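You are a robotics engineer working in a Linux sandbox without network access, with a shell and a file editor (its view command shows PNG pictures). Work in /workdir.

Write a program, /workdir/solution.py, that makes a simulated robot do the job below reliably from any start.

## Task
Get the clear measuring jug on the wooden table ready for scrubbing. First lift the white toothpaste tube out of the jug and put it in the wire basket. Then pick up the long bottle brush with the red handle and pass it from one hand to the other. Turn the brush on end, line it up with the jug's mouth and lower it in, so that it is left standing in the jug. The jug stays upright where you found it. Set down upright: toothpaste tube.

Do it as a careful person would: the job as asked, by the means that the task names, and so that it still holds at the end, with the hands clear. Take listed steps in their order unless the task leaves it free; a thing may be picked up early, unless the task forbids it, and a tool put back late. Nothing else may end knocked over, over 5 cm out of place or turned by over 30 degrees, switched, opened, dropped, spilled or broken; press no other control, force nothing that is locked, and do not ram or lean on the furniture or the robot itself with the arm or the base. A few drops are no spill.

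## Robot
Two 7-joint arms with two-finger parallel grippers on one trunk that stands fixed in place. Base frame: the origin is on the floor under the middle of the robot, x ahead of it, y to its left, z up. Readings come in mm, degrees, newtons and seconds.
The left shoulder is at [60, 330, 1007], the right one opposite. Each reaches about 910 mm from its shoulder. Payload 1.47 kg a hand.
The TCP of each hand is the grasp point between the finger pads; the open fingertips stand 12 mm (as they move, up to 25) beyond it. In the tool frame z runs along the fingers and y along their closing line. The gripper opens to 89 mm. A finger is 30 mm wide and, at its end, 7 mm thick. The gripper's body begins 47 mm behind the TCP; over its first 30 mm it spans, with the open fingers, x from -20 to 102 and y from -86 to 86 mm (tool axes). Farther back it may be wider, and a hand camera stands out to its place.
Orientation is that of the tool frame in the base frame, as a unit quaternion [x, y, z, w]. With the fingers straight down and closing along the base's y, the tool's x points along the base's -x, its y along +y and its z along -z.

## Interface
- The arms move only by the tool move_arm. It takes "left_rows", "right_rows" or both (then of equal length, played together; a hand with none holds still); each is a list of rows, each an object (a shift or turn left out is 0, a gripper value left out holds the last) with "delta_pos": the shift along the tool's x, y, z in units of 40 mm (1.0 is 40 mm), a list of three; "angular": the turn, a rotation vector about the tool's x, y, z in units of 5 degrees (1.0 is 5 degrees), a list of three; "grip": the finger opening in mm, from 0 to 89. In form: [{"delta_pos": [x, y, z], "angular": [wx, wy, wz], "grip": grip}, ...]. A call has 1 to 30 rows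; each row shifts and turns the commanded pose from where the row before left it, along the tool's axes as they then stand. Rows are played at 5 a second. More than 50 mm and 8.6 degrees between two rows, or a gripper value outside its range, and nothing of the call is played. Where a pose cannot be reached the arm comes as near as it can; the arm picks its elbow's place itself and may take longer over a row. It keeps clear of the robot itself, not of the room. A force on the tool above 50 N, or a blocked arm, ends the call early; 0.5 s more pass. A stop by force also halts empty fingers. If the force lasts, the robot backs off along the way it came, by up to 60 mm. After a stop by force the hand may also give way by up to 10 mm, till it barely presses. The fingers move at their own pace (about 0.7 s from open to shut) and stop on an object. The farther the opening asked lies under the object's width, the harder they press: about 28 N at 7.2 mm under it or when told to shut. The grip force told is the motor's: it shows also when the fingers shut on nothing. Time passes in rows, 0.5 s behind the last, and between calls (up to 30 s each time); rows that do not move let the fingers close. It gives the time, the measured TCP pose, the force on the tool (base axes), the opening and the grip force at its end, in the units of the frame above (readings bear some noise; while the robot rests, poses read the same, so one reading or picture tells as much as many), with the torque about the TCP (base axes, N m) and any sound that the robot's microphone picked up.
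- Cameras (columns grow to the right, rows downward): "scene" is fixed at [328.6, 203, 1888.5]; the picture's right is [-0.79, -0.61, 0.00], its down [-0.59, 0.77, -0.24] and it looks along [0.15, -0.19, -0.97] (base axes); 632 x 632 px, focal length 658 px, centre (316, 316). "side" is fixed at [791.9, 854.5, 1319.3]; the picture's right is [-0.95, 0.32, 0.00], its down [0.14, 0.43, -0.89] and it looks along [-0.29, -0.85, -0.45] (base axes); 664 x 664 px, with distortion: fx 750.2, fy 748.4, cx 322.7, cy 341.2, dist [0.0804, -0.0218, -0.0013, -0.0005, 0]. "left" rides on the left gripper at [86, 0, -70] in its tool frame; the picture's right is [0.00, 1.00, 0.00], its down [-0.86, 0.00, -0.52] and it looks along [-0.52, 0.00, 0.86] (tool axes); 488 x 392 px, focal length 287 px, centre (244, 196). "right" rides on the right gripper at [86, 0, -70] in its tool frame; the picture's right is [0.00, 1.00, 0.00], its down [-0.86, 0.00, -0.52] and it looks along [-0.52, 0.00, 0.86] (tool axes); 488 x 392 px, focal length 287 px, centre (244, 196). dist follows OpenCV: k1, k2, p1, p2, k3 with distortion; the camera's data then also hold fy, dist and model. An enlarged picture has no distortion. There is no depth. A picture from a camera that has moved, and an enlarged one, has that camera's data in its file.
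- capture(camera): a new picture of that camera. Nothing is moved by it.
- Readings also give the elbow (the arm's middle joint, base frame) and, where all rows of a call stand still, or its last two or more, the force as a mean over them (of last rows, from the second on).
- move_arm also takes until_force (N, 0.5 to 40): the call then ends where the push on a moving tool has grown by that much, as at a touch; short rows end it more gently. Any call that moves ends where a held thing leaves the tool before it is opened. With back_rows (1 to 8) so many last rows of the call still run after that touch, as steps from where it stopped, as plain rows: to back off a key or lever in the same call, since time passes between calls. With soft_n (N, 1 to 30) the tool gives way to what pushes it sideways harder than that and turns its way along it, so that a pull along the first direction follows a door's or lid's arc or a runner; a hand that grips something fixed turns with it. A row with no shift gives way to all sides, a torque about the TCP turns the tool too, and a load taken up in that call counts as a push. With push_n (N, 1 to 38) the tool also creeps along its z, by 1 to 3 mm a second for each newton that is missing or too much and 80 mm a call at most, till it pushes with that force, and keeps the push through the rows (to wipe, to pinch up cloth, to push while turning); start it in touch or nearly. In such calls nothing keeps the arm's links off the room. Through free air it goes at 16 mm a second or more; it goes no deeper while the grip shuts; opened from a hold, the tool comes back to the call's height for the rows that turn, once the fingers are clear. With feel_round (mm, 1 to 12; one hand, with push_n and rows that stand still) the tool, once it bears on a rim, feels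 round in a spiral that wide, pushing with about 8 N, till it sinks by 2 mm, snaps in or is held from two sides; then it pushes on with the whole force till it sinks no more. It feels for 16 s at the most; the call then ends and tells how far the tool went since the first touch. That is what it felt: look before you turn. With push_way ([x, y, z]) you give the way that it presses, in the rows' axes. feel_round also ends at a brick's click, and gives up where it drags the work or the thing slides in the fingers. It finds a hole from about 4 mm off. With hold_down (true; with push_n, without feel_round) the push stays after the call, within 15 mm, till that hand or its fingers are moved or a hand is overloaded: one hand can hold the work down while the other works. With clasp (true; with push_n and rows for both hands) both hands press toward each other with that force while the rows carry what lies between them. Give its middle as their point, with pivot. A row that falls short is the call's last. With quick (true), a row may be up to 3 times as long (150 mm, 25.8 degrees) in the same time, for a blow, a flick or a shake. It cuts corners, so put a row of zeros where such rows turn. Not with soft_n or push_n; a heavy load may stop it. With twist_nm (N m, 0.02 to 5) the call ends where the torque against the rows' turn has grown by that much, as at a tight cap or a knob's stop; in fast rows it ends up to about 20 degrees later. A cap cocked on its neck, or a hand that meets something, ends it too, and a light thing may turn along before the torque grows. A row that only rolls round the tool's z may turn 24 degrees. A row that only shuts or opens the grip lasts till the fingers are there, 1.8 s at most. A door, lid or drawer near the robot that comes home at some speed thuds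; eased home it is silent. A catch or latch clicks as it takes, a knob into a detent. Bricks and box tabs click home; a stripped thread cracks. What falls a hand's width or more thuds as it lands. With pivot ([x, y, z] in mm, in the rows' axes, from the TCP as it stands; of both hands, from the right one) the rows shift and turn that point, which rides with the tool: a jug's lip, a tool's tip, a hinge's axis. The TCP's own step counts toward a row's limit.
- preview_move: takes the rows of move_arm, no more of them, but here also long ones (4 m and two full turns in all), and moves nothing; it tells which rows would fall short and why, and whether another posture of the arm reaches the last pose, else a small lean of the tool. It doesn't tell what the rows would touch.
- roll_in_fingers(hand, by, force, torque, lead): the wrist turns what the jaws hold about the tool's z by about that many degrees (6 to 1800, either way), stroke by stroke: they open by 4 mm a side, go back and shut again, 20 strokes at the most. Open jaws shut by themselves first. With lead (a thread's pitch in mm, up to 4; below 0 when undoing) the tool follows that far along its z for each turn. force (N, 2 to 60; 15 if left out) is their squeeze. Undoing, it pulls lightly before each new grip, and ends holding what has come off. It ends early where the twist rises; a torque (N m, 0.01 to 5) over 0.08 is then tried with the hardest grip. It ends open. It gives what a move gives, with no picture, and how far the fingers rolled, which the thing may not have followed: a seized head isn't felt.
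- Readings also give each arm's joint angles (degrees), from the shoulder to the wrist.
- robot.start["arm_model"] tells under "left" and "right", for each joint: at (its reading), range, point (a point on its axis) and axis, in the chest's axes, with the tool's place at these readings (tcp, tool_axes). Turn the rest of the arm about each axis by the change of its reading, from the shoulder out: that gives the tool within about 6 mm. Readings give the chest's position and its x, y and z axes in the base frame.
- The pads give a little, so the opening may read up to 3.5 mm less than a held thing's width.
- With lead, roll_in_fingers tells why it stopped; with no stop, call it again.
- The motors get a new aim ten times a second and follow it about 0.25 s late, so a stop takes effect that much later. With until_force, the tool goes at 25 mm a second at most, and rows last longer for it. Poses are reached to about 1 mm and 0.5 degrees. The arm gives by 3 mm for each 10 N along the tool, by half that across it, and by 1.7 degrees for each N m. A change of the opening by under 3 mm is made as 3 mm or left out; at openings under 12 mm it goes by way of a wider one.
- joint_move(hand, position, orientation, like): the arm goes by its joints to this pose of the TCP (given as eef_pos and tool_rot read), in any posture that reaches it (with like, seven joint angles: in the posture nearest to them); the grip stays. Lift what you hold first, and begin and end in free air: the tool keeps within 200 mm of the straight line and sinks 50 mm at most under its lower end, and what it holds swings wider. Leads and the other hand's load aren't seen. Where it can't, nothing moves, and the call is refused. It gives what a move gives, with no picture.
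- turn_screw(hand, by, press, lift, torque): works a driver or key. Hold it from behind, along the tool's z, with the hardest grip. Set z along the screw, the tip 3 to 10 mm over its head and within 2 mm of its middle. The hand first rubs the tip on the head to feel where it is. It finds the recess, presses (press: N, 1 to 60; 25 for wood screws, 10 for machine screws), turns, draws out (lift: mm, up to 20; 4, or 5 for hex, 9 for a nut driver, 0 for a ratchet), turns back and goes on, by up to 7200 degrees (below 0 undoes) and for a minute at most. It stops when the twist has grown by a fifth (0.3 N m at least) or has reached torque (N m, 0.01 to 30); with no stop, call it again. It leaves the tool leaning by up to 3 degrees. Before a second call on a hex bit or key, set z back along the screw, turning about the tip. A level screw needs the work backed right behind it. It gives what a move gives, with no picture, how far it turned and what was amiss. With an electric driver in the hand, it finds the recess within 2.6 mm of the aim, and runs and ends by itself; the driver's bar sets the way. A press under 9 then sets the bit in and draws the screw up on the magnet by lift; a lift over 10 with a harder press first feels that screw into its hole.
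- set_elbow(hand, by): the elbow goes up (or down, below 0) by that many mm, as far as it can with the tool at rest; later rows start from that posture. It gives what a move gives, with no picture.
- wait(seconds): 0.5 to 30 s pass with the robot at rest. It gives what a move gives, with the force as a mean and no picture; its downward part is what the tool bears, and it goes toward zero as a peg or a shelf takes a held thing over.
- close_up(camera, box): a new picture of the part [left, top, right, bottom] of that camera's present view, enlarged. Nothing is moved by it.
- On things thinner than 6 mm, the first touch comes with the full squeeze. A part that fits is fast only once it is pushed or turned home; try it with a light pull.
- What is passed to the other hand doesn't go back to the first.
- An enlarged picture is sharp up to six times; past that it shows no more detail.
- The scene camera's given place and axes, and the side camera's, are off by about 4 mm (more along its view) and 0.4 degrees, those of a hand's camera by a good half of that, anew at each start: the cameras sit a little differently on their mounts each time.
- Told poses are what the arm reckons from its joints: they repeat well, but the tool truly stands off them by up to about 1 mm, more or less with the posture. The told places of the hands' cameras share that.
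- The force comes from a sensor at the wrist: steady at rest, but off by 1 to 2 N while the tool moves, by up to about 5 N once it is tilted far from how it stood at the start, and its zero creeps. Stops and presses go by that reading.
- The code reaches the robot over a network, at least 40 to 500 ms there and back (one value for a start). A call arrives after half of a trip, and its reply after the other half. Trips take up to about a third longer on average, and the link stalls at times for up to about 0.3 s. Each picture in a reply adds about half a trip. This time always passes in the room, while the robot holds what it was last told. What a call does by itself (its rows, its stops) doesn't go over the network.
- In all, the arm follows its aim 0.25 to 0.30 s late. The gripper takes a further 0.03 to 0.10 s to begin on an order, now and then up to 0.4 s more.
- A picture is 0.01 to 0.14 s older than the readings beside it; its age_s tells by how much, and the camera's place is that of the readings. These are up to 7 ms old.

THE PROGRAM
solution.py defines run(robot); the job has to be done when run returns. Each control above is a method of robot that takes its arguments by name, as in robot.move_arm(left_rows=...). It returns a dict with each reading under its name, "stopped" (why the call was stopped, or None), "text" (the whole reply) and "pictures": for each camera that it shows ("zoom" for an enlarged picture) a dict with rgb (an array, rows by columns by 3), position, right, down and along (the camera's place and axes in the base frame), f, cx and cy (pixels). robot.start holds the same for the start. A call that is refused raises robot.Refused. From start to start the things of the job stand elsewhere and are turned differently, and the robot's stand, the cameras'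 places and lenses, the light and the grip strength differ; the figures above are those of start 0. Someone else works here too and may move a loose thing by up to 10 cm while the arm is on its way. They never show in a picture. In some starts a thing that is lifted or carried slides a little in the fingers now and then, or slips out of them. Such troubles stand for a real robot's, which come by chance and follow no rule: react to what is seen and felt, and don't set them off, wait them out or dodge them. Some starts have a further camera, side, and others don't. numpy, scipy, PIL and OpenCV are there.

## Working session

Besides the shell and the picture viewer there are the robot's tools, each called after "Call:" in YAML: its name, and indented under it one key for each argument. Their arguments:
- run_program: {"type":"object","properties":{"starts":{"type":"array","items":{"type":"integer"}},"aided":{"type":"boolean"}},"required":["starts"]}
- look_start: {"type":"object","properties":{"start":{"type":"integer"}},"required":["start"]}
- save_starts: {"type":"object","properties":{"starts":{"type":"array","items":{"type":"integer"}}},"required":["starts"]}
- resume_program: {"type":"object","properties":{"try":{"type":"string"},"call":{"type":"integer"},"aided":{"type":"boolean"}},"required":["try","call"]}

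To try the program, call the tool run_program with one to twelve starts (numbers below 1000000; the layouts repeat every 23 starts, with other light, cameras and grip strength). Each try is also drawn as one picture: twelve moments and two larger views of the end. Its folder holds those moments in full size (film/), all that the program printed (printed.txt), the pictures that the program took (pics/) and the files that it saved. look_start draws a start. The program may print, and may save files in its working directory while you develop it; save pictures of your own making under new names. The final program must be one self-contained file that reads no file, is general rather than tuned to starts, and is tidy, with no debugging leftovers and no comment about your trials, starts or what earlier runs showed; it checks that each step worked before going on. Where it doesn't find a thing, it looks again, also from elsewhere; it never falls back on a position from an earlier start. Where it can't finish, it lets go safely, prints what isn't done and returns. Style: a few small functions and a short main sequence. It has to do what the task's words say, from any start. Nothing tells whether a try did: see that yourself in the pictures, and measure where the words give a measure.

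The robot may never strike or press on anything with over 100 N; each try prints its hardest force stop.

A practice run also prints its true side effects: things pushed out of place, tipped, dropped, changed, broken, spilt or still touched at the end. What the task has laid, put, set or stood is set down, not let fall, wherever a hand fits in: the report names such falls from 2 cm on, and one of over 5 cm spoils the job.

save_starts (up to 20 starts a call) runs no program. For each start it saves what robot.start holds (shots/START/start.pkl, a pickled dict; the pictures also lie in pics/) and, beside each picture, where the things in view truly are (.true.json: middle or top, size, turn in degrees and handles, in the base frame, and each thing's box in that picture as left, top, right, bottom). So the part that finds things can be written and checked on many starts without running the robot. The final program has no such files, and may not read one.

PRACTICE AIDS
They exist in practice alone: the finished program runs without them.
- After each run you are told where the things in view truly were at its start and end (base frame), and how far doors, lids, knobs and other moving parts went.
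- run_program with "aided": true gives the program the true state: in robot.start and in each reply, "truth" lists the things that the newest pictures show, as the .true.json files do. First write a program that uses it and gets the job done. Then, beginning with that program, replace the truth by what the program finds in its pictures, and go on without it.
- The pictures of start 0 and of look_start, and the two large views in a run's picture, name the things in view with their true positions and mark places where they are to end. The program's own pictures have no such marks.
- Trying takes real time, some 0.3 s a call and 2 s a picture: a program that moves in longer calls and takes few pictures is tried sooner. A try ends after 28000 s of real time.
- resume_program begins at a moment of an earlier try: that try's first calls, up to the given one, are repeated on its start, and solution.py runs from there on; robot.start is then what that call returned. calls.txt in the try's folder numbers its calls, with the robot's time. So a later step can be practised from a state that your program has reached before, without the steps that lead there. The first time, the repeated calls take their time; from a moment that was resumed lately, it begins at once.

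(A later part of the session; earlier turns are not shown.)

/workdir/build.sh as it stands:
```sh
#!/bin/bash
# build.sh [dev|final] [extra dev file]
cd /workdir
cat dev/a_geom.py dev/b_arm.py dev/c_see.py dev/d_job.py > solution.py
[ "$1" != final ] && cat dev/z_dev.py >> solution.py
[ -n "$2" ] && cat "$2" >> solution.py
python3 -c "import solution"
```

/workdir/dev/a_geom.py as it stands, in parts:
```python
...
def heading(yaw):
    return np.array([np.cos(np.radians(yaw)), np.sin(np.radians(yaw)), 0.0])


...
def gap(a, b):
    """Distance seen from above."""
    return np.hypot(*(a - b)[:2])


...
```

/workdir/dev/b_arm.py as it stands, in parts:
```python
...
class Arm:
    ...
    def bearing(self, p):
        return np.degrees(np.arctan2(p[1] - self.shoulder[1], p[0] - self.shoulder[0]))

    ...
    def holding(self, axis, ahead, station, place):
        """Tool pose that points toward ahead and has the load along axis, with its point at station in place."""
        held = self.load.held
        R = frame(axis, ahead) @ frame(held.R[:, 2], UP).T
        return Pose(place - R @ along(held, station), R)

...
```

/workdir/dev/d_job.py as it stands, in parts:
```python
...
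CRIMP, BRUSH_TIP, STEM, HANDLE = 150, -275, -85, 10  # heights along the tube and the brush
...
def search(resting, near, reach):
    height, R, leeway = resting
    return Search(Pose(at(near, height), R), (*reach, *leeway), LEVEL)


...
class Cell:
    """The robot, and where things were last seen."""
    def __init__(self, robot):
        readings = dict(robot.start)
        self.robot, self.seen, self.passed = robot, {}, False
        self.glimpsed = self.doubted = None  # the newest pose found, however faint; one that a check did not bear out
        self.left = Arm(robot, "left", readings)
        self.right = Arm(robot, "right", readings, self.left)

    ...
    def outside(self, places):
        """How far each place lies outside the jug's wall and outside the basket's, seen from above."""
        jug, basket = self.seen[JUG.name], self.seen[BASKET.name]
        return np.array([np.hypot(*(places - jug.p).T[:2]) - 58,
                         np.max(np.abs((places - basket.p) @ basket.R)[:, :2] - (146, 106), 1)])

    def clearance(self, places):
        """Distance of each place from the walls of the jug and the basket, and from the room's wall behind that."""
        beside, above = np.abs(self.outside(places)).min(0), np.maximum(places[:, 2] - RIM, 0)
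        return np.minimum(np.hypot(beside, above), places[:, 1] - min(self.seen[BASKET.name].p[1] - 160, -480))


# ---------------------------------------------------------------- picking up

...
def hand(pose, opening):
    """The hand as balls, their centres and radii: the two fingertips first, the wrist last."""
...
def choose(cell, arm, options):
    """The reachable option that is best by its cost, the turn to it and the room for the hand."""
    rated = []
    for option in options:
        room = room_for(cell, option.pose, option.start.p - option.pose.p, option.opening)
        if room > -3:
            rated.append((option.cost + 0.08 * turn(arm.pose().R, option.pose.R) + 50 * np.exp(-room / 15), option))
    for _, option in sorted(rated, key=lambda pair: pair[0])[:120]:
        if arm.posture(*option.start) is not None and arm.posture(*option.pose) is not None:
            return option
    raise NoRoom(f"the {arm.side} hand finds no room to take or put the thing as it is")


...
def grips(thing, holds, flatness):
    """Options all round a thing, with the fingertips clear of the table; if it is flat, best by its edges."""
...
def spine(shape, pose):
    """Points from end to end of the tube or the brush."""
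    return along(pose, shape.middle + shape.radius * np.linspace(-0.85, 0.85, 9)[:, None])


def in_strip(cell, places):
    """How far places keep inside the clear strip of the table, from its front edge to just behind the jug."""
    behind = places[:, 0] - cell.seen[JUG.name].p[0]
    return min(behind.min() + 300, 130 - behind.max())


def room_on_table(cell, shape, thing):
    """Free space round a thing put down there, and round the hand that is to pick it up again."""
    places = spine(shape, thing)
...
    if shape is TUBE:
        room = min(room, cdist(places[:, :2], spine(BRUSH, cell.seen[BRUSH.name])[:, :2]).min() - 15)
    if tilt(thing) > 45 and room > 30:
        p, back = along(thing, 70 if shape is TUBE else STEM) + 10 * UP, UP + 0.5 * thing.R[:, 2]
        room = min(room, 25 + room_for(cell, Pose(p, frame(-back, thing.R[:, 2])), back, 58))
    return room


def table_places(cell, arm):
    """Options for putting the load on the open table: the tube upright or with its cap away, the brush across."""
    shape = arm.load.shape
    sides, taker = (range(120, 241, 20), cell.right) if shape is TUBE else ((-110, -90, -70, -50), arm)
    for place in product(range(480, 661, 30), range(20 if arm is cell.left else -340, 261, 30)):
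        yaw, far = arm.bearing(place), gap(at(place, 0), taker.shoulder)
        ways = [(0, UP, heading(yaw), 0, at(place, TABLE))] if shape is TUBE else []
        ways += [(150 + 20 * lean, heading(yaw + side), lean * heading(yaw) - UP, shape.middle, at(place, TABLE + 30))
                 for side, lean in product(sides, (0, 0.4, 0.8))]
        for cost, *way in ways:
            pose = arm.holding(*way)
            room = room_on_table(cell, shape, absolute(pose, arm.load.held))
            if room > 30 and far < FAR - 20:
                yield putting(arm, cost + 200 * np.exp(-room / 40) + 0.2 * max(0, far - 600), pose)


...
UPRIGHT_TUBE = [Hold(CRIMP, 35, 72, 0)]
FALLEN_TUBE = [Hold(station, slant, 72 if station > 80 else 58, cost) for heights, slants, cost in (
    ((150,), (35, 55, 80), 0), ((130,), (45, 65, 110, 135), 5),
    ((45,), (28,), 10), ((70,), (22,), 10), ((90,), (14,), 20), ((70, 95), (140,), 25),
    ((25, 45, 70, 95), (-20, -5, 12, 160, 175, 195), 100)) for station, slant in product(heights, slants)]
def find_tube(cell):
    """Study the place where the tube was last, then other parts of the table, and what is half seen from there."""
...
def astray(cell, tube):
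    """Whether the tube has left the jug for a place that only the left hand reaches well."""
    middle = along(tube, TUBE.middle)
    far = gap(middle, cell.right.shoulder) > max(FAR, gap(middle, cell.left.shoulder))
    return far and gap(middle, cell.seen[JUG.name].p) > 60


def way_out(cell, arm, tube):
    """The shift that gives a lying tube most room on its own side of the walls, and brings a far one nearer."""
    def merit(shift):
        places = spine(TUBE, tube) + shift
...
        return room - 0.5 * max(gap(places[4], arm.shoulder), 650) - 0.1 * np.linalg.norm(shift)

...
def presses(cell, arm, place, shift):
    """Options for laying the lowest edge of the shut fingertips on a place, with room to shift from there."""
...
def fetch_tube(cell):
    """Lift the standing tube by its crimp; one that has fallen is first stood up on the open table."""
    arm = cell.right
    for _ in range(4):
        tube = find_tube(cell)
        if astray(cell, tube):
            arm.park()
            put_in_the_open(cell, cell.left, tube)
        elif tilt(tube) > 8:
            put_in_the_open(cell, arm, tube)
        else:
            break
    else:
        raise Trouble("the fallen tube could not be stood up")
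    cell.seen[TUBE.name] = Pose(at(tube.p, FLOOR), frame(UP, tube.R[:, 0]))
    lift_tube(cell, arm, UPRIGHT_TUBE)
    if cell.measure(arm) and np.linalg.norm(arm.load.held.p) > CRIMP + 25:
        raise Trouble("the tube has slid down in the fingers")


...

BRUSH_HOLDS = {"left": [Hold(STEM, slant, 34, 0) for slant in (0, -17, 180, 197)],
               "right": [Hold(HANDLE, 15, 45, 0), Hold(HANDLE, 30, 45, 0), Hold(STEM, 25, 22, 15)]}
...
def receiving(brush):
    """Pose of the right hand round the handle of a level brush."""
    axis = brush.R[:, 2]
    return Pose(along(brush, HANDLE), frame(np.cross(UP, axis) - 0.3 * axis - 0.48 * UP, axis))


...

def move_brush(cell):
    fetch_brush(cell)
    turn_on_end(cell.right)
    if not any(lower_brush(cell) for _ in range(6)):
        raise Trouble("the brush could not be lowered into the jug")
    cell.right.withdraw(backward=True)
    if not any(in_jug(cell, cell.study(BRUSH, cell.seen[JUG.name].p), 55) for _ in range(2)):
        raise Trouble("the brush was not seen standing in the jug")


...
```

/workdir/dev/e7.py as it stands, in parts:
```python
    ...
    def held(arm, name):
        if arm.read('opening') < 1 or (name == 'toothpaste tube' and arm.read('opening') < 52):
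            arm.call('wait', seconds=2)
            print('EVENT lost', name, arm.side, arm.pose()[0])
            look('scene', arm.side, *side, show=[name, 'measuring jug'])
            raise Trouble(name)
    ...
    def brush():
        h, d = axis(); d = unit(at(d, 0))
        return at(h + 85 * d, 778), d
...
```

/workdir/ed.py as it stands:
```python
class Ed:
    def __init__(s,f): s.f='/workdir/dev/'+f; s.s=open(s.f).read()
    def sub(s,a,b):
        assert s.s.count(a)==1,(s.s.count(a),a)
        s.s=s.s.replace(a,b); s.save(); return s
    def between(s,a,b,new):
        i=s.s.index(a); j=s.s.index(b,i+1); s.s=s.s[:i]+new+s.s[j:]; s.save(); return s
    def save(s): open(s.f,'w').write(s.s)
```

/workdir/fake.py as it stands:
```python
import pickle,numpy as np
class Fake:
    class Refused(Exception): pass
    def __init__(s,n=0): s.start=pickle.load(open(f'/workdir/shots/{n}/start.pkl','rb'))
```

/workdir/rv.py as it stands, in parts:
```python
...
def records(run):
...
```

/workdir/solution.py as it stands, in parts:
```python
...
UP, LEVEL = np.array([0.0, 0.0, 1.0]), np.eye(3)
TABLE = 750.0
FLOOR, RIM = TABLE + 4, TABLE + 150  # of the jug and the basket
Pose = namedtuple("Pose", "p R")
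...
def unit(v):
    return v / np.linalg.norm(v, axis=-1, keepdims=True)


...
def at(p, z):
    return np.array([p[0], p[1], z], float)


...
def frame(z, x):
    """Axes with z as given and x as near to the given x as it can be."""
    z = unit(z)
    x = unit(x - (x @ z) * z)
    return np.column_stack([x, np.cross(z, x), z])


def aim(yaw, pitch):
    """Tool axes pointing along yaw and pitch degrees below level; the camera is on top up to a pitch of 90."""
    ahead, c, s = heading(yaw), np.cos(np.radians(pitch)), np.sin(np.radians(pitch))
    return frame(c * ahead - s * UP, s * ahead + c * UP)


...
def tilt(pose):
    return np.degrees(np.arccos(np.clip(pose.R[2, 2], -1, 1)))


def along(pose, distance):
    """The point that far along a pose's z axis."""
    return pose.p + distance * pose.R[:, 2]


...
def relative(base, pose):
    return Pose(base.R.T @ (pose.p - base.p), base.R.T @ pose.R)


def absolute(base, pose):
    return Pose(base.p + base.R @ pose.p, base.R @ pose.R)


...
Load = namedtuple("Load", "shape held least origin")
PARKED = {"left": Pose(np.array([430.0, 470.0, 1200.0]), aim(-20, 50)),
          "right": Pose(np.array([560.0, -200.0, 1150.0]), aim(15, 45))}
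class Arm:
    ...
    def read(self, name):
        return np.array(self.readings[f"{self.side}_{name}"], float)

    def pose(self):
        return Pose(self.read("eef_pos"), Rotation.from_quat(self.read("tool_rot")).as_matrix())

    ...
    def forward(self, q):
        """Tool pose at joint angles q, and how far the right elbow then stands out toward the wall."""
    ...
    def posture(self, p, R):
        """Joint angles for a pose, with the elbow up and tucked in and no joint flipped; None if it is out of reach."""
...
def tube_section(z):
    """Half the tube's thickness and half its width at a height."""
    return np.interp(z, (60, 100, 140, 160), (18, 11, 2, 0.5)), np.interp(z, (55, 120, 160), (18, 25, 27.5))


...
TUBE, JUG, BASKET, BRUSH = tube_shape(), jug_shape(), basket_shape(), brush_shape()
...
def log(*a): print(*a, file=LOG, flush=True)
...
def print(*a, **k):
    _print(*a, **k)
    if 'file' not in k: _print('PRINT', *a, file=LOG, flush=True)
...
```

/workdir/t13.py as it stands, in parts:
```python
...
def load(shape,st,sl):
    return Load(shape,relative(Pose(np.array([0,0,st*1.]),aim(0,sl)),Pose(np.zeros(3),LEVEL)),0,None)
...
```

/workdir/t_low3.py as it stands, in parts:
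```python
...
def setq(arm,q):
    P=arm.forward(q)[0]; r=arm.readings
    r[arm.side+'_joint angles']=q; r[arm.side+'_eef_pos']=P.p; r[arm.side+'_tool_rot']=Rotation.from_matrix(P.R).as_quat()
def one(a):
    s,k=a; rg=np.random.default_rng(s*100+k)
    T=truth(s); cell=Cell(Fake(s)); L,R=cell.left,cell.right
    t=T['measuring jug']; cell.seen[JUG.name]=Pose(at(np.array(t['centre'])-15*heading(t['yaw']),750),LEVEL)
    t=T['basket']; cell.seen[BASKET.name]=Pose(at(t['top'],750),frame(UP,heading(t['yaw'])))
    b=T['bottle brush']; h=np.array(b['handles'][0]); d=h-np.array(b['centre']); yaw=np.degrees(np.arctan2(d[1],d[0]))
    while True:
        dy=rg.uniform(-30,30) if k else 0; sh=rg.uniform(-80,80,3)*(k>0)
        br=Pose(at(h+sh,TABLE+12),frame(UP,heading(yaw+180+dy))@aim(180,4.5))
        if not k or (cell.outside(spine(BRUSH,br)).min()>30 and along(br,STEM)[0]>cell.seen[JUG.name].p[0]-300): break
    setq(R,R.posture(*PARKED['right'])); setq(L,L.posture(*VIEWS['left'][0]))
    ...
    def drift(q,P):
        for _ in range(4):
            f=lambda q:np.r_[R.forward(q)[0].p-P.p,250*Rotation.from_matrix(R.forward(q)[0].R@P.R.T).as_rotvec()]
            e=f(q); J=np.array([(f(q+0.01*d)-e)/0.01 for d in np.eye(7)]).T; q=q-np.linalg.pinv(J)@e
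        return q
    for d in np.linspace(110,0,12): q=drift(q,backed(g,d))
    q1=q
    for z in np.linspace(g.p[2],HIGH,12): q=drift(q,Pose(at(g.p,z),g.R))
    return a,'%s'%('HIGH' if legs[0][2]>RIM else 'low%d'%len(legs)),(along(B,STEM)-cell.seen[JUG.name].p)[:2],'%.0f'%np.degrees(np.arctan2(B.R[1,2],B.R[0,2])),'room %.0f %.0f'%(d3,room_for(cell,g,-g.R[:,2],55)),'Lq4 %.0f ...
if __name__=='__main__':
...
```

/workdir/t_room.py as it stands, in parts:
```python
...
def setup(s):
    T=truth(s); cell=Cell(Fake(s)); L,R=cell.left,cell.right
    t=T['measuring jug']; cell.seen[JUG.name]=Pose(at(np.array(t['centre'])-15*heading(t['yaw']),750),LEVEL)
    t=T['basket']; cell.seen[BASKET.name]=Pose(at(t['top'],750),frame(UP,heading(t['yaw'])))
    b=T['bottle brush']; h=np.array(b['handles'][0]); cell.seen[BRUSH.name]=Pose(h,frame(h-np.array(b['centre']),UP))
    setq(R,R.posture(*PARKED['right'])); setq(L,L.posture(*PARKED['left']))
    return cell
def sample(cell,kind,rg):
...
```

```bash
cd /workdir && python3 - <<'E'
from ed import Ed
e=Ed('d_job.py')
e.sub('''        self.robot, self.seen, self.passed = robot, {}, False
''','''        self.robot, self.seen, self.handling, self.passed = robot, {}, TUBE, False
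''')
e.between('    def clearance(self, places):','# ---------------------------------------------------------------- picking up','''    def from_brush(self, places):
        """Distance of each place from the brush, for as long as that is to be left alone."""
        heights = np.arange(BRUSH_TIP, 56, 15)
        balls = cdist(places, along(self.seen[BRUSH.name], heights[:, None])) - np.where(heights < -140, 28, 11)
        return np.inf if self.handling is BRUSH else balls.min(1)

    def clearance(self, places):
        """Distance of each place from the walls of the jug and the basket, the room's wall and the waiting brush."""
        beside, above = np.abs(self.outside(places)).min(0), np.maximum(places[:, 2] - RIM, 0)
        walls = np.minimum(np.hypot(beside, above), places[:, 1] - min(self.seen[BASKET.name].p[1] - 160, -480))
        return np.minimum(walls, self.from_brush(places))


''')
e.sub('''    room = min(cell.outside(places).min(), in_strip(cell, places))
    if shape is TUBE:
        room = min(room, cdist(places[:, :2], spine(BRUSH, cell.seen[BRUSH.name])[:, :2]).min() - 15)
''','''    room = min(cell.outside(places).min(), in_strip(cell, places), np.min(cell.from_brush(places)))
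''')
e.sub('''        room = min((side * cell.outside(places)).min(), in_strip(cell, places) + 30, 90)
''','''        room = min((side * cell.outside(places)).min(), in_strip(cell, places) + 30, *cell.from_brush(places) + 30, 90)
''')
e.sub('''def move_brush(cell):
''','''def move_brush(cell):
    cell.handling = BRUSH
''')
E
./build.sh final; cat > t_chain.py <<'E'
import sys,importlib,collections
from t_room import setup,sample,setq,Pool
if len(sys.argv)>2:
    sys.path.insert(0,'old'); M=importlib.import_module(sys.argv[2])
else: import solution as M
import t_room; t_room.Cell=M.Cell
globals().update({k:v for k,v in vars(M).items() if not k.startswith('__')})
import solution as N
def near_brush(cell,o):
    c,r=hand(o.pose,72); h=np.arange(BRUSH_TIP,56,15)
    return (cdist(c,along(cell.seen[BRUSH.name],h[:,None]))-np.where(h<-140,28,11)-r[:,None]).min()
def one(a):
    s,k,kind=a; rg=np.random.default_rng(s*1000+k); cell=setup(s); t=Pose(*sample(cell,kind,rg)); out=''; nb=999
    flat=lambda station: -1.5*np.subtract(*tube_section(station))
    for i in range(6):
        arm=cell.left if astray(cell,t) else cell.right
        if tilt(t)<8:
            try: o=choose(cell,cell.right,grips(t,UPRIGHT_TUBE,flat)); return a,out+'.',nb
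            except Trouble: return a,out+' NOGRIP-UPRIGHT',nb
        try: o=choose(cell,arm,grips(t,FALLEN_TUBE,flat))
        except Trouble:
            if not hasattr(M,'way_out'): return a,out+' NOGRIP',nb
            sh=way_out(cell,arm,t)
            try: choose(cell,arm,presses(cell,arm,along(t,90)+13*UP,sh))
            except Trouble: return a,out+' STUCK',nb
            t=Pose(t.p+sh,t.R); out+='d'; continue
        nb=min(nb,near_brush(cell,o))
        arm.load=Load(TUBE,relative(o.pose,t),0,None); q=arm.posture(at(o.pose.p,1000),o.pose.R)
        if q is not None: setq(arm,q)
        try: o=choose(cell,arm,table_places(cell,arm))
        except Trouble: return a,out+' NOPLACE',nb
        nb=min(nb,near_brush(cell,o))
        t=absolute(o.pose,arm.load.held); arm.load=None; setq(arm,arm.posture(*PARKED[arm.side]))
        if tilt(t)<8: out+='U'; t=Pose(at(t.p,FLOOR),t.R)
        else: out+='L'; t=Pose(at(t.p,TABLE+22),frame(UP,t.R[:,2])@aim(0,6.5))
    return a,out+' LOOP',nb
if __name__=='__main__':
    with Pool(2) as p: res=p.map(one,[(s,k,kind) for k in range(int(sys.argv[1])) for s in range(23) for kind in ('in','out')])
    print(collections.Counter(r[1] for r in res)); print('near brush <5:',[(r[0],round(r[2])) for r in res if r[2]<5])
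    print([r[:2] for r in res if not r[1].endswith('.')])
E
time timeout 280 python3 t_chain.py 2 solution_048; time timeout 280 python3 t_chain.py 2
```

```text
Counter({'LU.': 59, 'U.': 18, ' NOGRIP': 11, 'LLU.': 3, ' NOPLACE': 1})
near brush <5: [((2, 0, 'in'), -2), ((2, 0, 'out'), -9), ((10, 0, 'in'), -23), ((10, 0, 'out'), -45), ((12, 0, 'in'), 0), ((12, 0, 'out'), -2), ((22, 0, 'out'), -7), ((2, 1, 'in'), 3), ((2, 1, 'out'), -33), ((3, 1, 'out'), -15), ((7, 1, 'in'), -6), ((8, 1, 'in'), -19), ((9, 1, 'out'), 3), ((10, 1, 'in'), -22), ((10, 1, 'out'), -23), ((19, 1, 'in'), 2)]
[((3, 0, 'out'), ' NOGRIP'), ((7, 0, 'out'), ' NOGRIP'), ((8, 0, 'out'), ' NOGRIP'), ((13, 0, 'in'), ' NOGRIP'), ((17, 0, 'out'), ' NOGRIP'), ((7, 1, 'out'), ' NOPLACE'), ((8, 1, 'out'), ' NOGRIP'), ((11, 1, 'in'), ' NOGRIP'), ((13, 1, 'out'), ' NOGRIP'), ((15, 1, 'out'), ' NOGRIP'), ((17, 1, 'out'), ' NOGRIP'), ((20, 1, 'in'), ' NOGRIP')]
Counter({'LU.': 56, 'U.': 17, 'dLU.': 7, ' STUCK': 4, 'LLLLLL LOOP': 4, 'LLU.': 2, 'dU.': 1, ' NOPLACE': 1})
near brush <5: [((8, 1, 'in'), -2), ((8, 1, 'out'), -2), ((9, 1, 'out'), 3)]
[((7, 0, 'out'), ' STUCK'), ((10, 0, 'in'), 'LLLLLL LOOP'), ((10, 0, 'out'), 'LLLLLL LOOP'), ((3, 1, 'out'), ' STUCK'), ((7, 1, 'out'), ' NOPLACE'), ((10, 1, 'in'), 'LLLLLL LOOP'), ((10, 1, 'out'), 'LLLLLL LOOP'), ((13, 1, 'out'), ' STUCK'), ((15, 1, 'out'), ' STUCK')]
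real	1m51.475s
user	3m41.106s
sys	0m0.136s

real	2m38.039s
user	5m7.787s
sys	0m0.151s
```

```bash
cd /workdir && cat > t_c2.py <<'E'
from t_chain import *
import t_chain
np.set_printoptions(precision=0,suppress=True,linewidth=200)
def ch(cell,arm,opts):
    opts=list(opts); o=N.choose(cell,arm,opts); print(len(opts),'cost %.0f'%o.cost,o.pose.p,100*o.pose.R[:,2],100*o.pose.R[:,0], 'held',arm.load and (arm.load.held.p,100*arm.load.held.R[:,2])); return o
t_chain.choose=ch
print(one((10,0,'in'))); print(one((7,1,'out')))
E
python3 t_c2.py
```

```text
77 cost 106 [ 531. -191.  782.] [  7. -19. -98.] [ 35. -91.  20.] held None
150 cost 218 [565. 164. 796.] [ 26.   6. -96.] [ 8. 99.  8.] held (array([95., -0., 25.]), array([-100.,   -0.,   -9.]))
55 cost 24 [571. 180. 783.] [  5.  47. -88.] [ -9. -87. -48.] held None
150 cost 210 [571. 182. 800.] [  4.  37. -93.] [ -9. -92. -37.] held (array([-65.,   0.,  48.]), array([ 93.,  -0., -37.]))
55 cost 24 [571. 180. 783.] [  5.  47. -88.] [ -9. -87. -48.] held None
150 cost 210 [571. 182. 800.] [  4.  37. -93.] [ -9. -92. -37.] held (array([-65.,   0.,  48.]), array([ 93.,  -0., -37.]))
55 cost 24 [571. 180. 783.] [  5.  47. -88.] [ -9. -87. -48.] held None
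150 cost 210 [571. 182. 800.] [  4.  37. -93.] [ -9. -92. -37.] held (array([-65.,   0.,  48.]), array([ 93.,  -0., -37.]))
55 cost 24 [571. 180. 783.] [  5.  47. -88.] [ -9. -87. -48.] held None
150 cost 210 [571. 182. 800.] [  4.  37. -93.] [ -9. -92. -37.] held (array([-65.,   0.,  48.]), array([ 93.,  -0., -37.]))
55 cost 24 [571. 180. 783.] [  5.  47. -88.] [ -9. -87. -48.] held None
150 cost 210 [571. 182. 800.] [  4.  37. -93.] [ -9. -92. -37.] held (array([-65.,   0.,  48.]), array([ 93.,  -0., -37.]))
((10, 0, 'in'), 'LLLLLL LOOP', np.float64(23.904068139983167))
55 cost 109 [834. 240. 789.] [ 27. -12. -96.] [ -7.  99. -14.] held None
((7, 1, 'out'), ' NOPLACE', np.float64(160.1545156655111))
```

```bash
cd /workdir && python3 - <<'E'
from ed import Ed
e=Ed('d_job.py')
e.between('''    sides, taker = (range(120''','''        ways += [(150''','''    sides, taker = (range(120, 241, 20), cell.right) if shape is TUBE else ((-110, -90, -70, -50), arm)
    swerves = range(-50, 51, 25) if shape is TUBE else ()
    for place in product(range(480, 661, 30), range(20 if arm is cell.left else -340, 261, 30)):
        yaw, far = arm.bearing(place), gap(at(place, 0), taker.shoulder)
        ways = [(abs(swerve), UP, heading(yaw + swerve), 0, at(place, TABLE)) for swerve in swerves]
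''')
e.sub('key=lambda pair: pair[0])[:120]','key=lambda pair: pair[0])[:250]')
E
./build.sh final; time timeout 500 python3 t_chain.py 2
```

```text
Counter({'LU.': 60, 'U.': 17, 'dLU.': 7, ' STUCK': 4, 'LLU.': 2, 'dU.': 1, ' NOPLACE': 1})
near brush <5: [((8, 1, 'in'), -2), ((8, 1, 'out'), -2), ((9, 1, 'out'), 3)]
[((7, 0, 'out'), ' STUCK'), ((3, 1, 'out'), ' STUCK'), ((7, 1, 'out'), ' NOPLACE'), ((13, 1, 'out'), ' STUCK'), ((15, 1, 'out'), ' STUCK')]
real	2m17.644s
user	4m32.466s
sys	0m0.104s
```

```bash
cd /workdir && sed -i 's/    for _ in range(4):\n        tube = find_tube/XX/' dev/d_job.py && python3 - <<'E'
from ed import Ed
Ed('d_job.py').sub('''    for _ in range(4):
        tube = find_tube(cell)''','''    for _ in range(6):
        tube = find_tube(cell)''')
E
./build.sh final
cat > t_land.py <<'E'
import glob,re,pickle
from solution import *
from fake import Fake
np.set_printoptions(precision=0,suppress=True)
L_=Cell(Fake(0)).left
for d in sorted(glob.glob('runs/03[2-8]*')):
    try: L=open(d+'/log.txt').read().split('\n')
    except: continue
    for i,l in enumerate(L):
        if l.startswith('PRINT move_brush: the brush slipped out of the left'):
            m=[x for x in L[:i] if re.match(r'(move|join|wait) L',x)][-1]
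            p=np.array(re.search(r'\[([^\]]*)\]',m).group(1).split(),float)
            q=np.array(re.search(r' q \[([^\]]*)\]',m).group(1).split(),float); R=L_.forward(q)[0].R
            nx=[x for x in L[i:] if x.startswith('SPOT') and 'brush' in x and ' ok ' in x][:1]
            lean=np.degrees(np.arcsin(abs(R[2,1]))); side=unit(at(R[:,1]*np.sign(R[2,1]),0))
            if not nx: print(d[5:],m[:4],'z %.0f sideways lean %.0f toward'%(p[2],lean),100*side[:2],'-> not found again'); continue
            b=Pose(*pickle.load(open(d+'/records.pkl','rb'))[int(re.match(r'SPOT#(\d+)',nx[0]).group(1))]['est'])
            print(d[5:],m[:4],'z %.0f sideways lean %.0f toward'%(p[2],lean),100*side[:2],'-> stem landed',(along(b,STEM)-p)[:2],'along lean %.0f'%((along(b,STEM)-p)@side))
E
python3 t_land.py
```

```text
032_start111 join z 1032 sideways lean 20 toward [-94. -35.] -> not found again
032_start14 move z 861 sideways lean 0 toward [ 99. -16.] -> stem landed [ 39. -12.] along lean 41
033_start111 join z 1023 sideways lean 15 toward [-97. -23.] -> not found again
033_start112 move z 910 sideways lean 0 toward [ 99. -15.] -> stem landed [12. -0.] along lean 11
033_start112 move z 963 sideways lean 0 toward [-95.  32.] -> stem landed [ 4. -2.] along lean -4
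033_start112 join z 994 sideways lean 3 toward [-99.  13.] -> stem landed [-77.  39.] along lean 81
033_start16 move z 857 sideways lean 0 toward [ 99. -16.] -> stem landed [22. -8.] along lean 23
033_start21 move z 870 sideways lean 0 toward [ 69. -72.] -> stem landed [-9. 13.] along lean -16
033_start21 move z 871 sideways lean 0 toward [-60.  80.] -> stem landed [-32.  77.] along lean 81
037_start111 move z 853 sideways lean 0 toward [-98.  19.] -> stem landed [10.  4.] along lean -9
037_start111 move z 854 sideways lean 1 toward [ 96. -27.] -> stem landed [12. -7.] along lean 13
037_start7 join z 864 sideways lean 0 toward [54. 84.] -> stem landed [21. 13.] along lean 22
038_start112 move z 855 sideways lean 1 toward [ 99. -16.] -> stem landed [ 0. -2.] along lean 1
038_start112 move z 854 sideways lean 0 toward [-99.  16.] -> stem landed [13. -8.] along lean -14
038_start15 move z 856 sideways lean 0 toward [-24. -97.] -> stem landed [ -9. -20.] along lean 22
038_start15 join z 862 sideways lean 1 toward [ 63. -78.] -> stem landed [ 20. -65.] along lean 63
038_start16 join z 854 sideways lean 18 toward [-100.    1.] -> stem landed [-101.   22.] along lean 101
038_start204 join z 849 sideways lean 15 toward [-99. -13.] -> stem landed [-105.    6.] along lean 104
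038_start22 move z 855 sideways lean 0 toward [42. 91.] -> stem landed [ -8. -26.] along lean -27
038_start22 move z 855 sideways lean 1 toward [-61. -79.] -> stem landed [-27. -34.] along lean 44
```

```bash
cd /workdir && cat > t_gap.py <<'E'
from solution import *
ax=heading(-70); brush=Pose(np.zeros(3),frame(ax,UP))
g=receiving(brush); c2,r2=hand(g,55)
for slant in (0,-17,180,197):
    for lean in (0,0.2,0.7,-0.15):
        down=unit(lean*heading(-160)-UP)
        best=None
        for roll in np.arange(0,360,1.0):
            R=brush.R@aim(roll,slant)
            s=R[:,2]@down
            if best is None or s>best[0]: best=(s,R)
        P=Pose(along(brush,STEM),best[1]); out=[]
        for op in (3,48):
            c1,r1=hand(P,op); D=cdist(c1,c2)-r1[:,None]-r2; i=np.unravel_index(D.argmin(),D.shape)
            out.append('%.0f (%d,%d) body %.0f'%(D.min(),*i,D[14:,14:].min()))
        print(slant,lean,np.round(100*P.R[:,2]),np.round(100*P.R[:,0]),out)
E
python3 t_gap.py; grep -n "0.7 \* heading" -r dev/d_job.py old/src035/d_job.py; grep -n -A12 "^def pass_brush\|^MEETING" old/src035/d_job.py | head -50
```

```text
0 0 [  -0.   -0. -100.] [ 34. -94.   0.] ['-11 (20,13) body 7', '-11 (20,13) body 7']
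0 0.2 [-18.  -7. -98.] [ 34. -94.   0.] ['1 (20,13) body 18', '1 (20,13) body 18']
0 0.7 [-54. -20. -82.] [ 34. -94.   0.] ['16 (20,11) body 43', '16 (20,11) body 43']
0 -0.15 [ 15.   5. -99.] [ 34. -94.   0.] ['-17 (20,13) body -2', '-17 (20,13) body -2']
-17 0 [ 10. -27. -96.] [ 33. -90.  29.] ['19 (20,13) body 34', '19 (20,13) body 34']
-17 0.2 [ -7. -34. -94.] [ 38. -88.  29.] ['27 (20,13) body 44', '27 (20,13) body 44']
-17 0.7 [-42. -46. -78.] [ 48. -84.  24.] ['45 (20,11) body 67', '45 (20,11) body 67']
-17 -0.15 [ 24. -22. -94.] [ 28. -91.  29.] ['15 (20,13) body 27', '15 (20,13) body 27']
180 0 [  -0.    0. -100.] [-34.  94.   0.] ['29 (23,13) body 42', '29 (23,13) body 42']
180 0.2 [-18.  -7. -98.] [-34.  94.   0.] ['36 (23,13) body 51', '36 (23,13) body 51']
180 0.7 [-54. -20. -82.] [-34.  94.   0.] ['48 (23,5) body 73', '48 (23,5) body 73']
180 -0.15 [ 15.   5. -99.] [-34.  94.   0.] ['26 (23,13) body 35', '26 (23,13) body 35']
197 0 [ 10. -27. -96.] [-33.  90. -29.] ['59 (5,4) body 69', '60 (13,23) body 69']
197 0.2 [ -7. -34. -94.] [-38.  88. -29.] ['59 (4,4) body 77', '62 (4,4) body 77']
197 0.7 [-42. -46. -78.] [-48.  84. -24.] ['59 (4,4) body 90', '58 (4,4) body 90']
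197 -0.15 [ 24. -22. -94.] [-28.  91. -29.] ['58 (23,13) body 64', '58 (13,23) body 64']
dev/d_job.py:440:        offer = left.holding(heading(yaw), 0.7 * heading(yaw - 90) - UP, STEM, at(jug + (x, y, 0), LOW))
347:MEETING, TURNING = np.array([595.0, 265.0, 988.0]), np.array([680.0, 0.0, 1222.0])
348-CROSSWISE = heading(-75)  # the way the handle points while the brush is carried level
349-
350-
351-def lift_brush(cell, arm):
352-    """Lift the brush; one that lies so that only a makeshift grip fits is to be laid in an open place first."""
353-    brush, cost = close_in(cell, arm, BRUSH, BRUSH_HOLDS[arm.side] + MAKESHIFT, lambda station: 0)
354-    lift(arm, BRUSH, brush, 0, arm.pose().p[2] + 210)
355-    if cost >= MAKESHIFT[0].cost:
356-        arm.load = arm.load._replace(origin=None)
357-        raise Trouble("the brush has to be laid down and taken anew")
358-
359-
--
366:def pass_brush(cell):
367-    left, right = cell.left, cell.right
368-    right.grip(55)
369-    left.swing(*left.holding(CROSSWISE, 0.36 * np.cross(CROSSWISE, UP) - UP, STEM, MEETING))
370-    right.swing(*backed(receiving(left.carried()), 110))
371-    brush = cell.measure(left)
372-    if not brush:
373-        raise Trouble("the brush was not seen in the left hand")
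374-    grip = receiving(brush)
375-    right.go(*backed(grip, 50))
376-    right.go(*backed(grip, 2), step=12)
377-    right.take(BRUSH, brush, 0)
378-    cell.passed = True
```

```bash
cd /workdir && python3 t_low3.py 3 > /tmp/before.txt; tail -1 /tmp/before.txt; python3 - <<'E'
from ed import Ed
e=Ed('d_job.py')
e.sub('for slant in (0, -17, 180, 197)]','for slant in (-20, 185, 200)]')
e.sub('left.holding(heading(yaw), 0.7 * heading(yaw - 90) - UP, STEM,','left.holding(heading(yaw), -UP, STEM,')
E
./build.sh final; time python3 t_low3.py 3
```

```text
multiprocessing.pool.RemoteTraceback: 
"""
Traceback (most recent call last):
  File "/workdir/t_low3.py", line 22, in one
    o=choose(cell,L,grips(br,BRUSH_HOLDS['left']+MAKESHIFT,lambda s:0))
  File "/workdir/solution.py", line 594, in choose
    room = room_for(cell, option.pose, option.start.p - option.pose.p, option.opening)
  File "/workdir/solution.py", line 587, in room_for
    return min(np.min(cell.clearance(centres + back * unit(way)) - radii) for back in (0, 40, 80, 120))
  File "/workdir/solution.py", line 587, in <genexpr>
    return min(np.min(cell.clearance(centres + back * unit(way)) - radii) for back in (0, 40, 80, 120))
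                      ~~~~~~~~~~~~~~^^^^^^^^^^^^^^^^^^^^^^^^^^^^
  File "/workdir/solution.py", line 559, in clearance
    return np.minimum(walls, self.from_brush(places))
                             ~~~~~~~~~~~~~~~^^^^^^^^
  File "/workdir/solution.py", line 552, in from_brush
    balls = cdist(places, along(self.seen[BRUSH.name], heights[:, None])) - np.where(heights < -140, 28, 11)
                                ~~~~~~~~~^^^^^^^^^^^^
KeyError: 'brush'
"""

The above exception was the direct cause of the following exception:

Traceback (most recent call last):
  File "/workdir/t_low3.py", line 44, in <module>
    with Pool(2) as p: res=p.map(one,[(s,k) for k in range(K) for s in range(23)])
                           ~~~~~^^^^^^^^^^^^^^^^^^^^^^^^^^^^^^^^^^^^^^^^^^^^^^^^^^
KeyError: 'brush'
multiprocessing.pool.RemoteTraceback: 
"""
Traceback (most recent call last):
  File "/workdir/t_low3.py", line 22, in one
    o=choose(cell,L,grips(br,BRUSH_HOLDS['left']+MAKESHIFT,lambda s:0))
  File "/workdir/solution.py", line 594, in choose
    room = room_for(cell, option.pose, option.start.p - option.pose.p, option.opening)
  File "/workdir/solution.py", line 587, in room_for
    return min(np.min(cell.clearance(centres + back * unit(way)) - radii) for back in (0, 40, 80, 120))
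  File "/workdir/solution.py", line 587, in <genexpr>
    return min(np.min(cell.clearance(centres + back * unit(way)) - radii) for back in (0, 40, 80, 120))
                      ~~~~~~~~~~~~~~^^^^^^^^^^^^^^^^^^^^^^^^^^^^
  File "/workdir/solution.py", line 559, in clearance
    return np.minimum(walls, self.from_brush(places))
                             ~~~~~~~~~~~~~~~^^^^^^^^
  File "/workdir/solution.py", line 552, in from_brush
    balls = cdist(places, along(self.seen[BRUSH.name], heights[:, None])) - np.where(heights < -140, 28, 11)
                                ~~~~~~~~~^^^^^^^^^^^^
KeyError: 'brush'
"""

The above exception was the direct cause of the following exception:

Traceback (most recent call last):
  File "/workdir/t_low3.py", line 44, in <module>
    with Pool(2) as p: res=p.map(one,[(s,k) for k in range(K) for s in range(23)])
                           ~~~~~^^^^^^^^^^^^^^^^^^^^^^^^^^^^^^^^^^^^^^^^^^^^^^^^^^
KeyError: 'brush'

real	0m0.670s
user	0m1.178s
sys	0m0.044s
```

```bash
cd /workdir && python3 - <<'E'
from ed import Ed
e=Ed('d_job.py')
e.between('        heights = np.arange(BRUSH_TIP, 56, 15)','    def clearance','''        if self.handling is BRUSH:
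            return np.full(len(places), np.inf)
        heights = np.arange(BRUSH_TIP, 56, 15)
        balls = along(self.seen[BRUSH.name], heights[:, None])
        return np.min(cdist(places, balls) - np.where(heights < -140, 28, 11), 1)

''')
e.sub('np.min(cell.from_brush(places)))','cell.from_brush(places).min())')
e.sub('''        room = min((side * cell.outside(places)).min(), in_strip(cell, places) + 30, *cell.from_brush(places) + 30, 90)
''','''        walls, rest = (side * cell.outside(places)).min(), min(in_strip(cell, places), cell.from_brush(places).min())
        room = min(walls, rest + 30, 90)
''')
E
sed -i "s/L,R=cell.left,cell.right$/L,R=cell.left,cell.right; cell.handling=BRUSH/; s/return a,'%s'%('HIGH' if legs\[0\]\[2\]>RIM else 'low%d'%len(legs)),/return a,'%s'%('HIGH' if legs[0][2]>RIM else 'low%d'%len(legs)),'sl %.0f'%np.degrees(np.arctan2(-L.load.held.R[2,2],L.load.held.R[0,2])),/" t_low3.py
./build.sh final; time python3 t_low3.py 3
```

```text
(0, 0) low1 sl -175 [-165.  170.] -70 room 56 62 Lq4 119 [ 53.  35.   2. 121.  24. -43.  86.] [ 52.  54.  -1.  94.  23. -34.  85.] [97. 33.]
(1, 0) low2 sl -20 [-165.  170.] -70 room 75 66 Lq4 133 [ 39.  21.   5. 151.   9. -57.  94.] [ 39.  39.   4. 128.   7. -52.  92.] [132.  12.]
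(2, 0) low1 sl -175 [-165.  170.] -70 room 67 66 Lq4 119 [ 51.  34.   2. 124.  22. -44.  87.] [ 51.  52.  -0.  97.  21. -36.  86.] [100.  30.]
(3, 0) low1 sl -175 [-165.  170.] -70 room 62 43 Lq4 119 [ 53.  35.   2. 121.  25. -43.  85.] [ 53.  54.  -1.  94.  24. -34.  85.] [96. 34.]
(4, 0) low1 sl -175 [-165.  170.] -70 room 103 66 Lq4 107 [ 41.  35.   5. 121.  13. -42.  88.] [ 42.  54.   2.  93.  13. -33.  87.] [96. 19.]
(5, 0) low2 sl -20 [-165.  170.] -70 room 79 66 Lq4 113 [ 42.  35.   5. 120.  13. -42.  88.] [ 43.  55.   2.  92.  13. -33.  87.] [95. 19.]
(6, 0) low1 sl -175 [-165.  170.] -70 room 100 66 Lq4 119 [ 50.  33.   3. 126.  21. -45.  87.] [ 49.  51.   0.  99.  19. -37.  86.] [102.  28.]
(7, 0) low3 sl -175 [-165.  170.] -85 room 55 50 Lq4 118 [ 58.  41.  13. 107.  63. -53.  61.] [ 57.  58.   8.  81.  63. -43.  53.] [74. 87.]
(8, 0) low1 sl -175 [-165.  170.] -85 room 39 35 Lq4 114 [ 56.  26.   2. 139.  43. -54.  85.] [ 52.  43.  -1. 118.  36. -48.  86.] [118.  53.]
(9, 0) low1 sl -175 [-165.  170.] -70 room 103 66 Lq4 106 [ 38.  33.   6. 124.  10. -44.  90.] [ 39.  52.   4.  97.  10. -35.  88.] [101.  14.]
(10, 0) low3 sl -175 [-165.  170.] -85 room 55 39 Lq4 117 [ 60.  34.   5. 123.  55. -52.  74.] [ 57.  50.   1. 101.  50. -44.  72.] [97. 74.]
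(11, 0) low1 sl -175 [-165.  170.] -70 room 94 66 Lq4 116 [ 34.  25.   7. 142.   5. -52.  93.] [ 35.  43.   5. 117.   5. -46.  91.] [121.   8.]
(12, 0) low3 sl -175 [-165.  170.] -70 room 99 66 Lq4 119 [ 47.  31.   3. 129.  18. -46.  88.] [ 47.  50.   1. 103.  17. -38.  87.] [106.  25.]
(13, 0) low2 sl -20 [-165.  170.] -70 room 43 51 Lq4 122 [ 61.  40.  -2. 110.  33. -38.  81.] [ 61.  61.  -8.  79.  35. -26.  80.] [82. 46.]
(14, 0) low1 sl -175 [-165.  170.] -70 room 99 66 Lq4 119 [ 47.  31.   3. 129.  18. -46.  88.] [ 47.  50.   1. 103.  17. -39.  87.] [106.  25.]
(15, 0) low1 sl -175 [-165.  170.] -85 room 76 74 Lq4 117 [ 60.  32.   4. 127.  52. -52.  77.] [ 56.  48.  -0. 105.  47. -44.  76.] [102.  69.]
(16, 0) low1 sl -175 [-165.  170.] -70 room 77 66 Lq4 117 [ 38.  27.   6. 138.   9. -51.  92.] [ 38.  45.   4. 114.   8. -44.  91.] [117.  13.]
(17, 0) low1 sl -175 [-165.  170.] -70 room 103 66 Lq4 102 [ 23.  28.   9. 136.  -4. -49.  94.] [ 26.  46.   8. 111.  -3. -42.  92.] [114.  -2.]
(18, 0) low1 sl -175 [-165.  170.] -70 room 100 66 Lq4 119 [ 52.  34.   2. 123.  23. -44.  86.] [ 51.  53.  -1.  96.  22. -35.  85.] [99. 31.]
(19, 0) low1 sl -175 [-165.  170.] -70 room 93 66 Lq4 119 [ 53.  35.   1. 121.  24. -43.  86.] [ 52.  54.  -1.  94.  24. -34.  85.] [97. 33.]
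(20, 0) low1 sl -175 [-165.  170.] -70 room 82 66 Lq4 104 [ 30.  30.   8. 131.   3. -47.  92.] [ 32.  49.   7. 105.   3. -39.  90.] [109.   6.]
(21, 0) low1 sl -175 [-165.  170.] -70 room 52 53 Lq4 107 [ 42.  35.   5. 120.  14. -42.  88.] [ 43.  55.   2.  92.  14. -33.  87.] [95. 20.]
(22, 0) low1 sl -175 [-165.  170.] -70 room 54 55 Lq4 105 [ 33.  31.   7. 129.   5. -46.  91.] [ 35.  50.   6. 102.   5. -38.  90.] [106.   9.]
Counter({'low1': 50, 'low2': 7, 'low3': 7, 'HIGH': 5})
real	0m28.195s
user	0m55.010s
sys	0m0.084s
```

```bash
cd /workdir; ./build.sh dev
```

```text
(no output)
```

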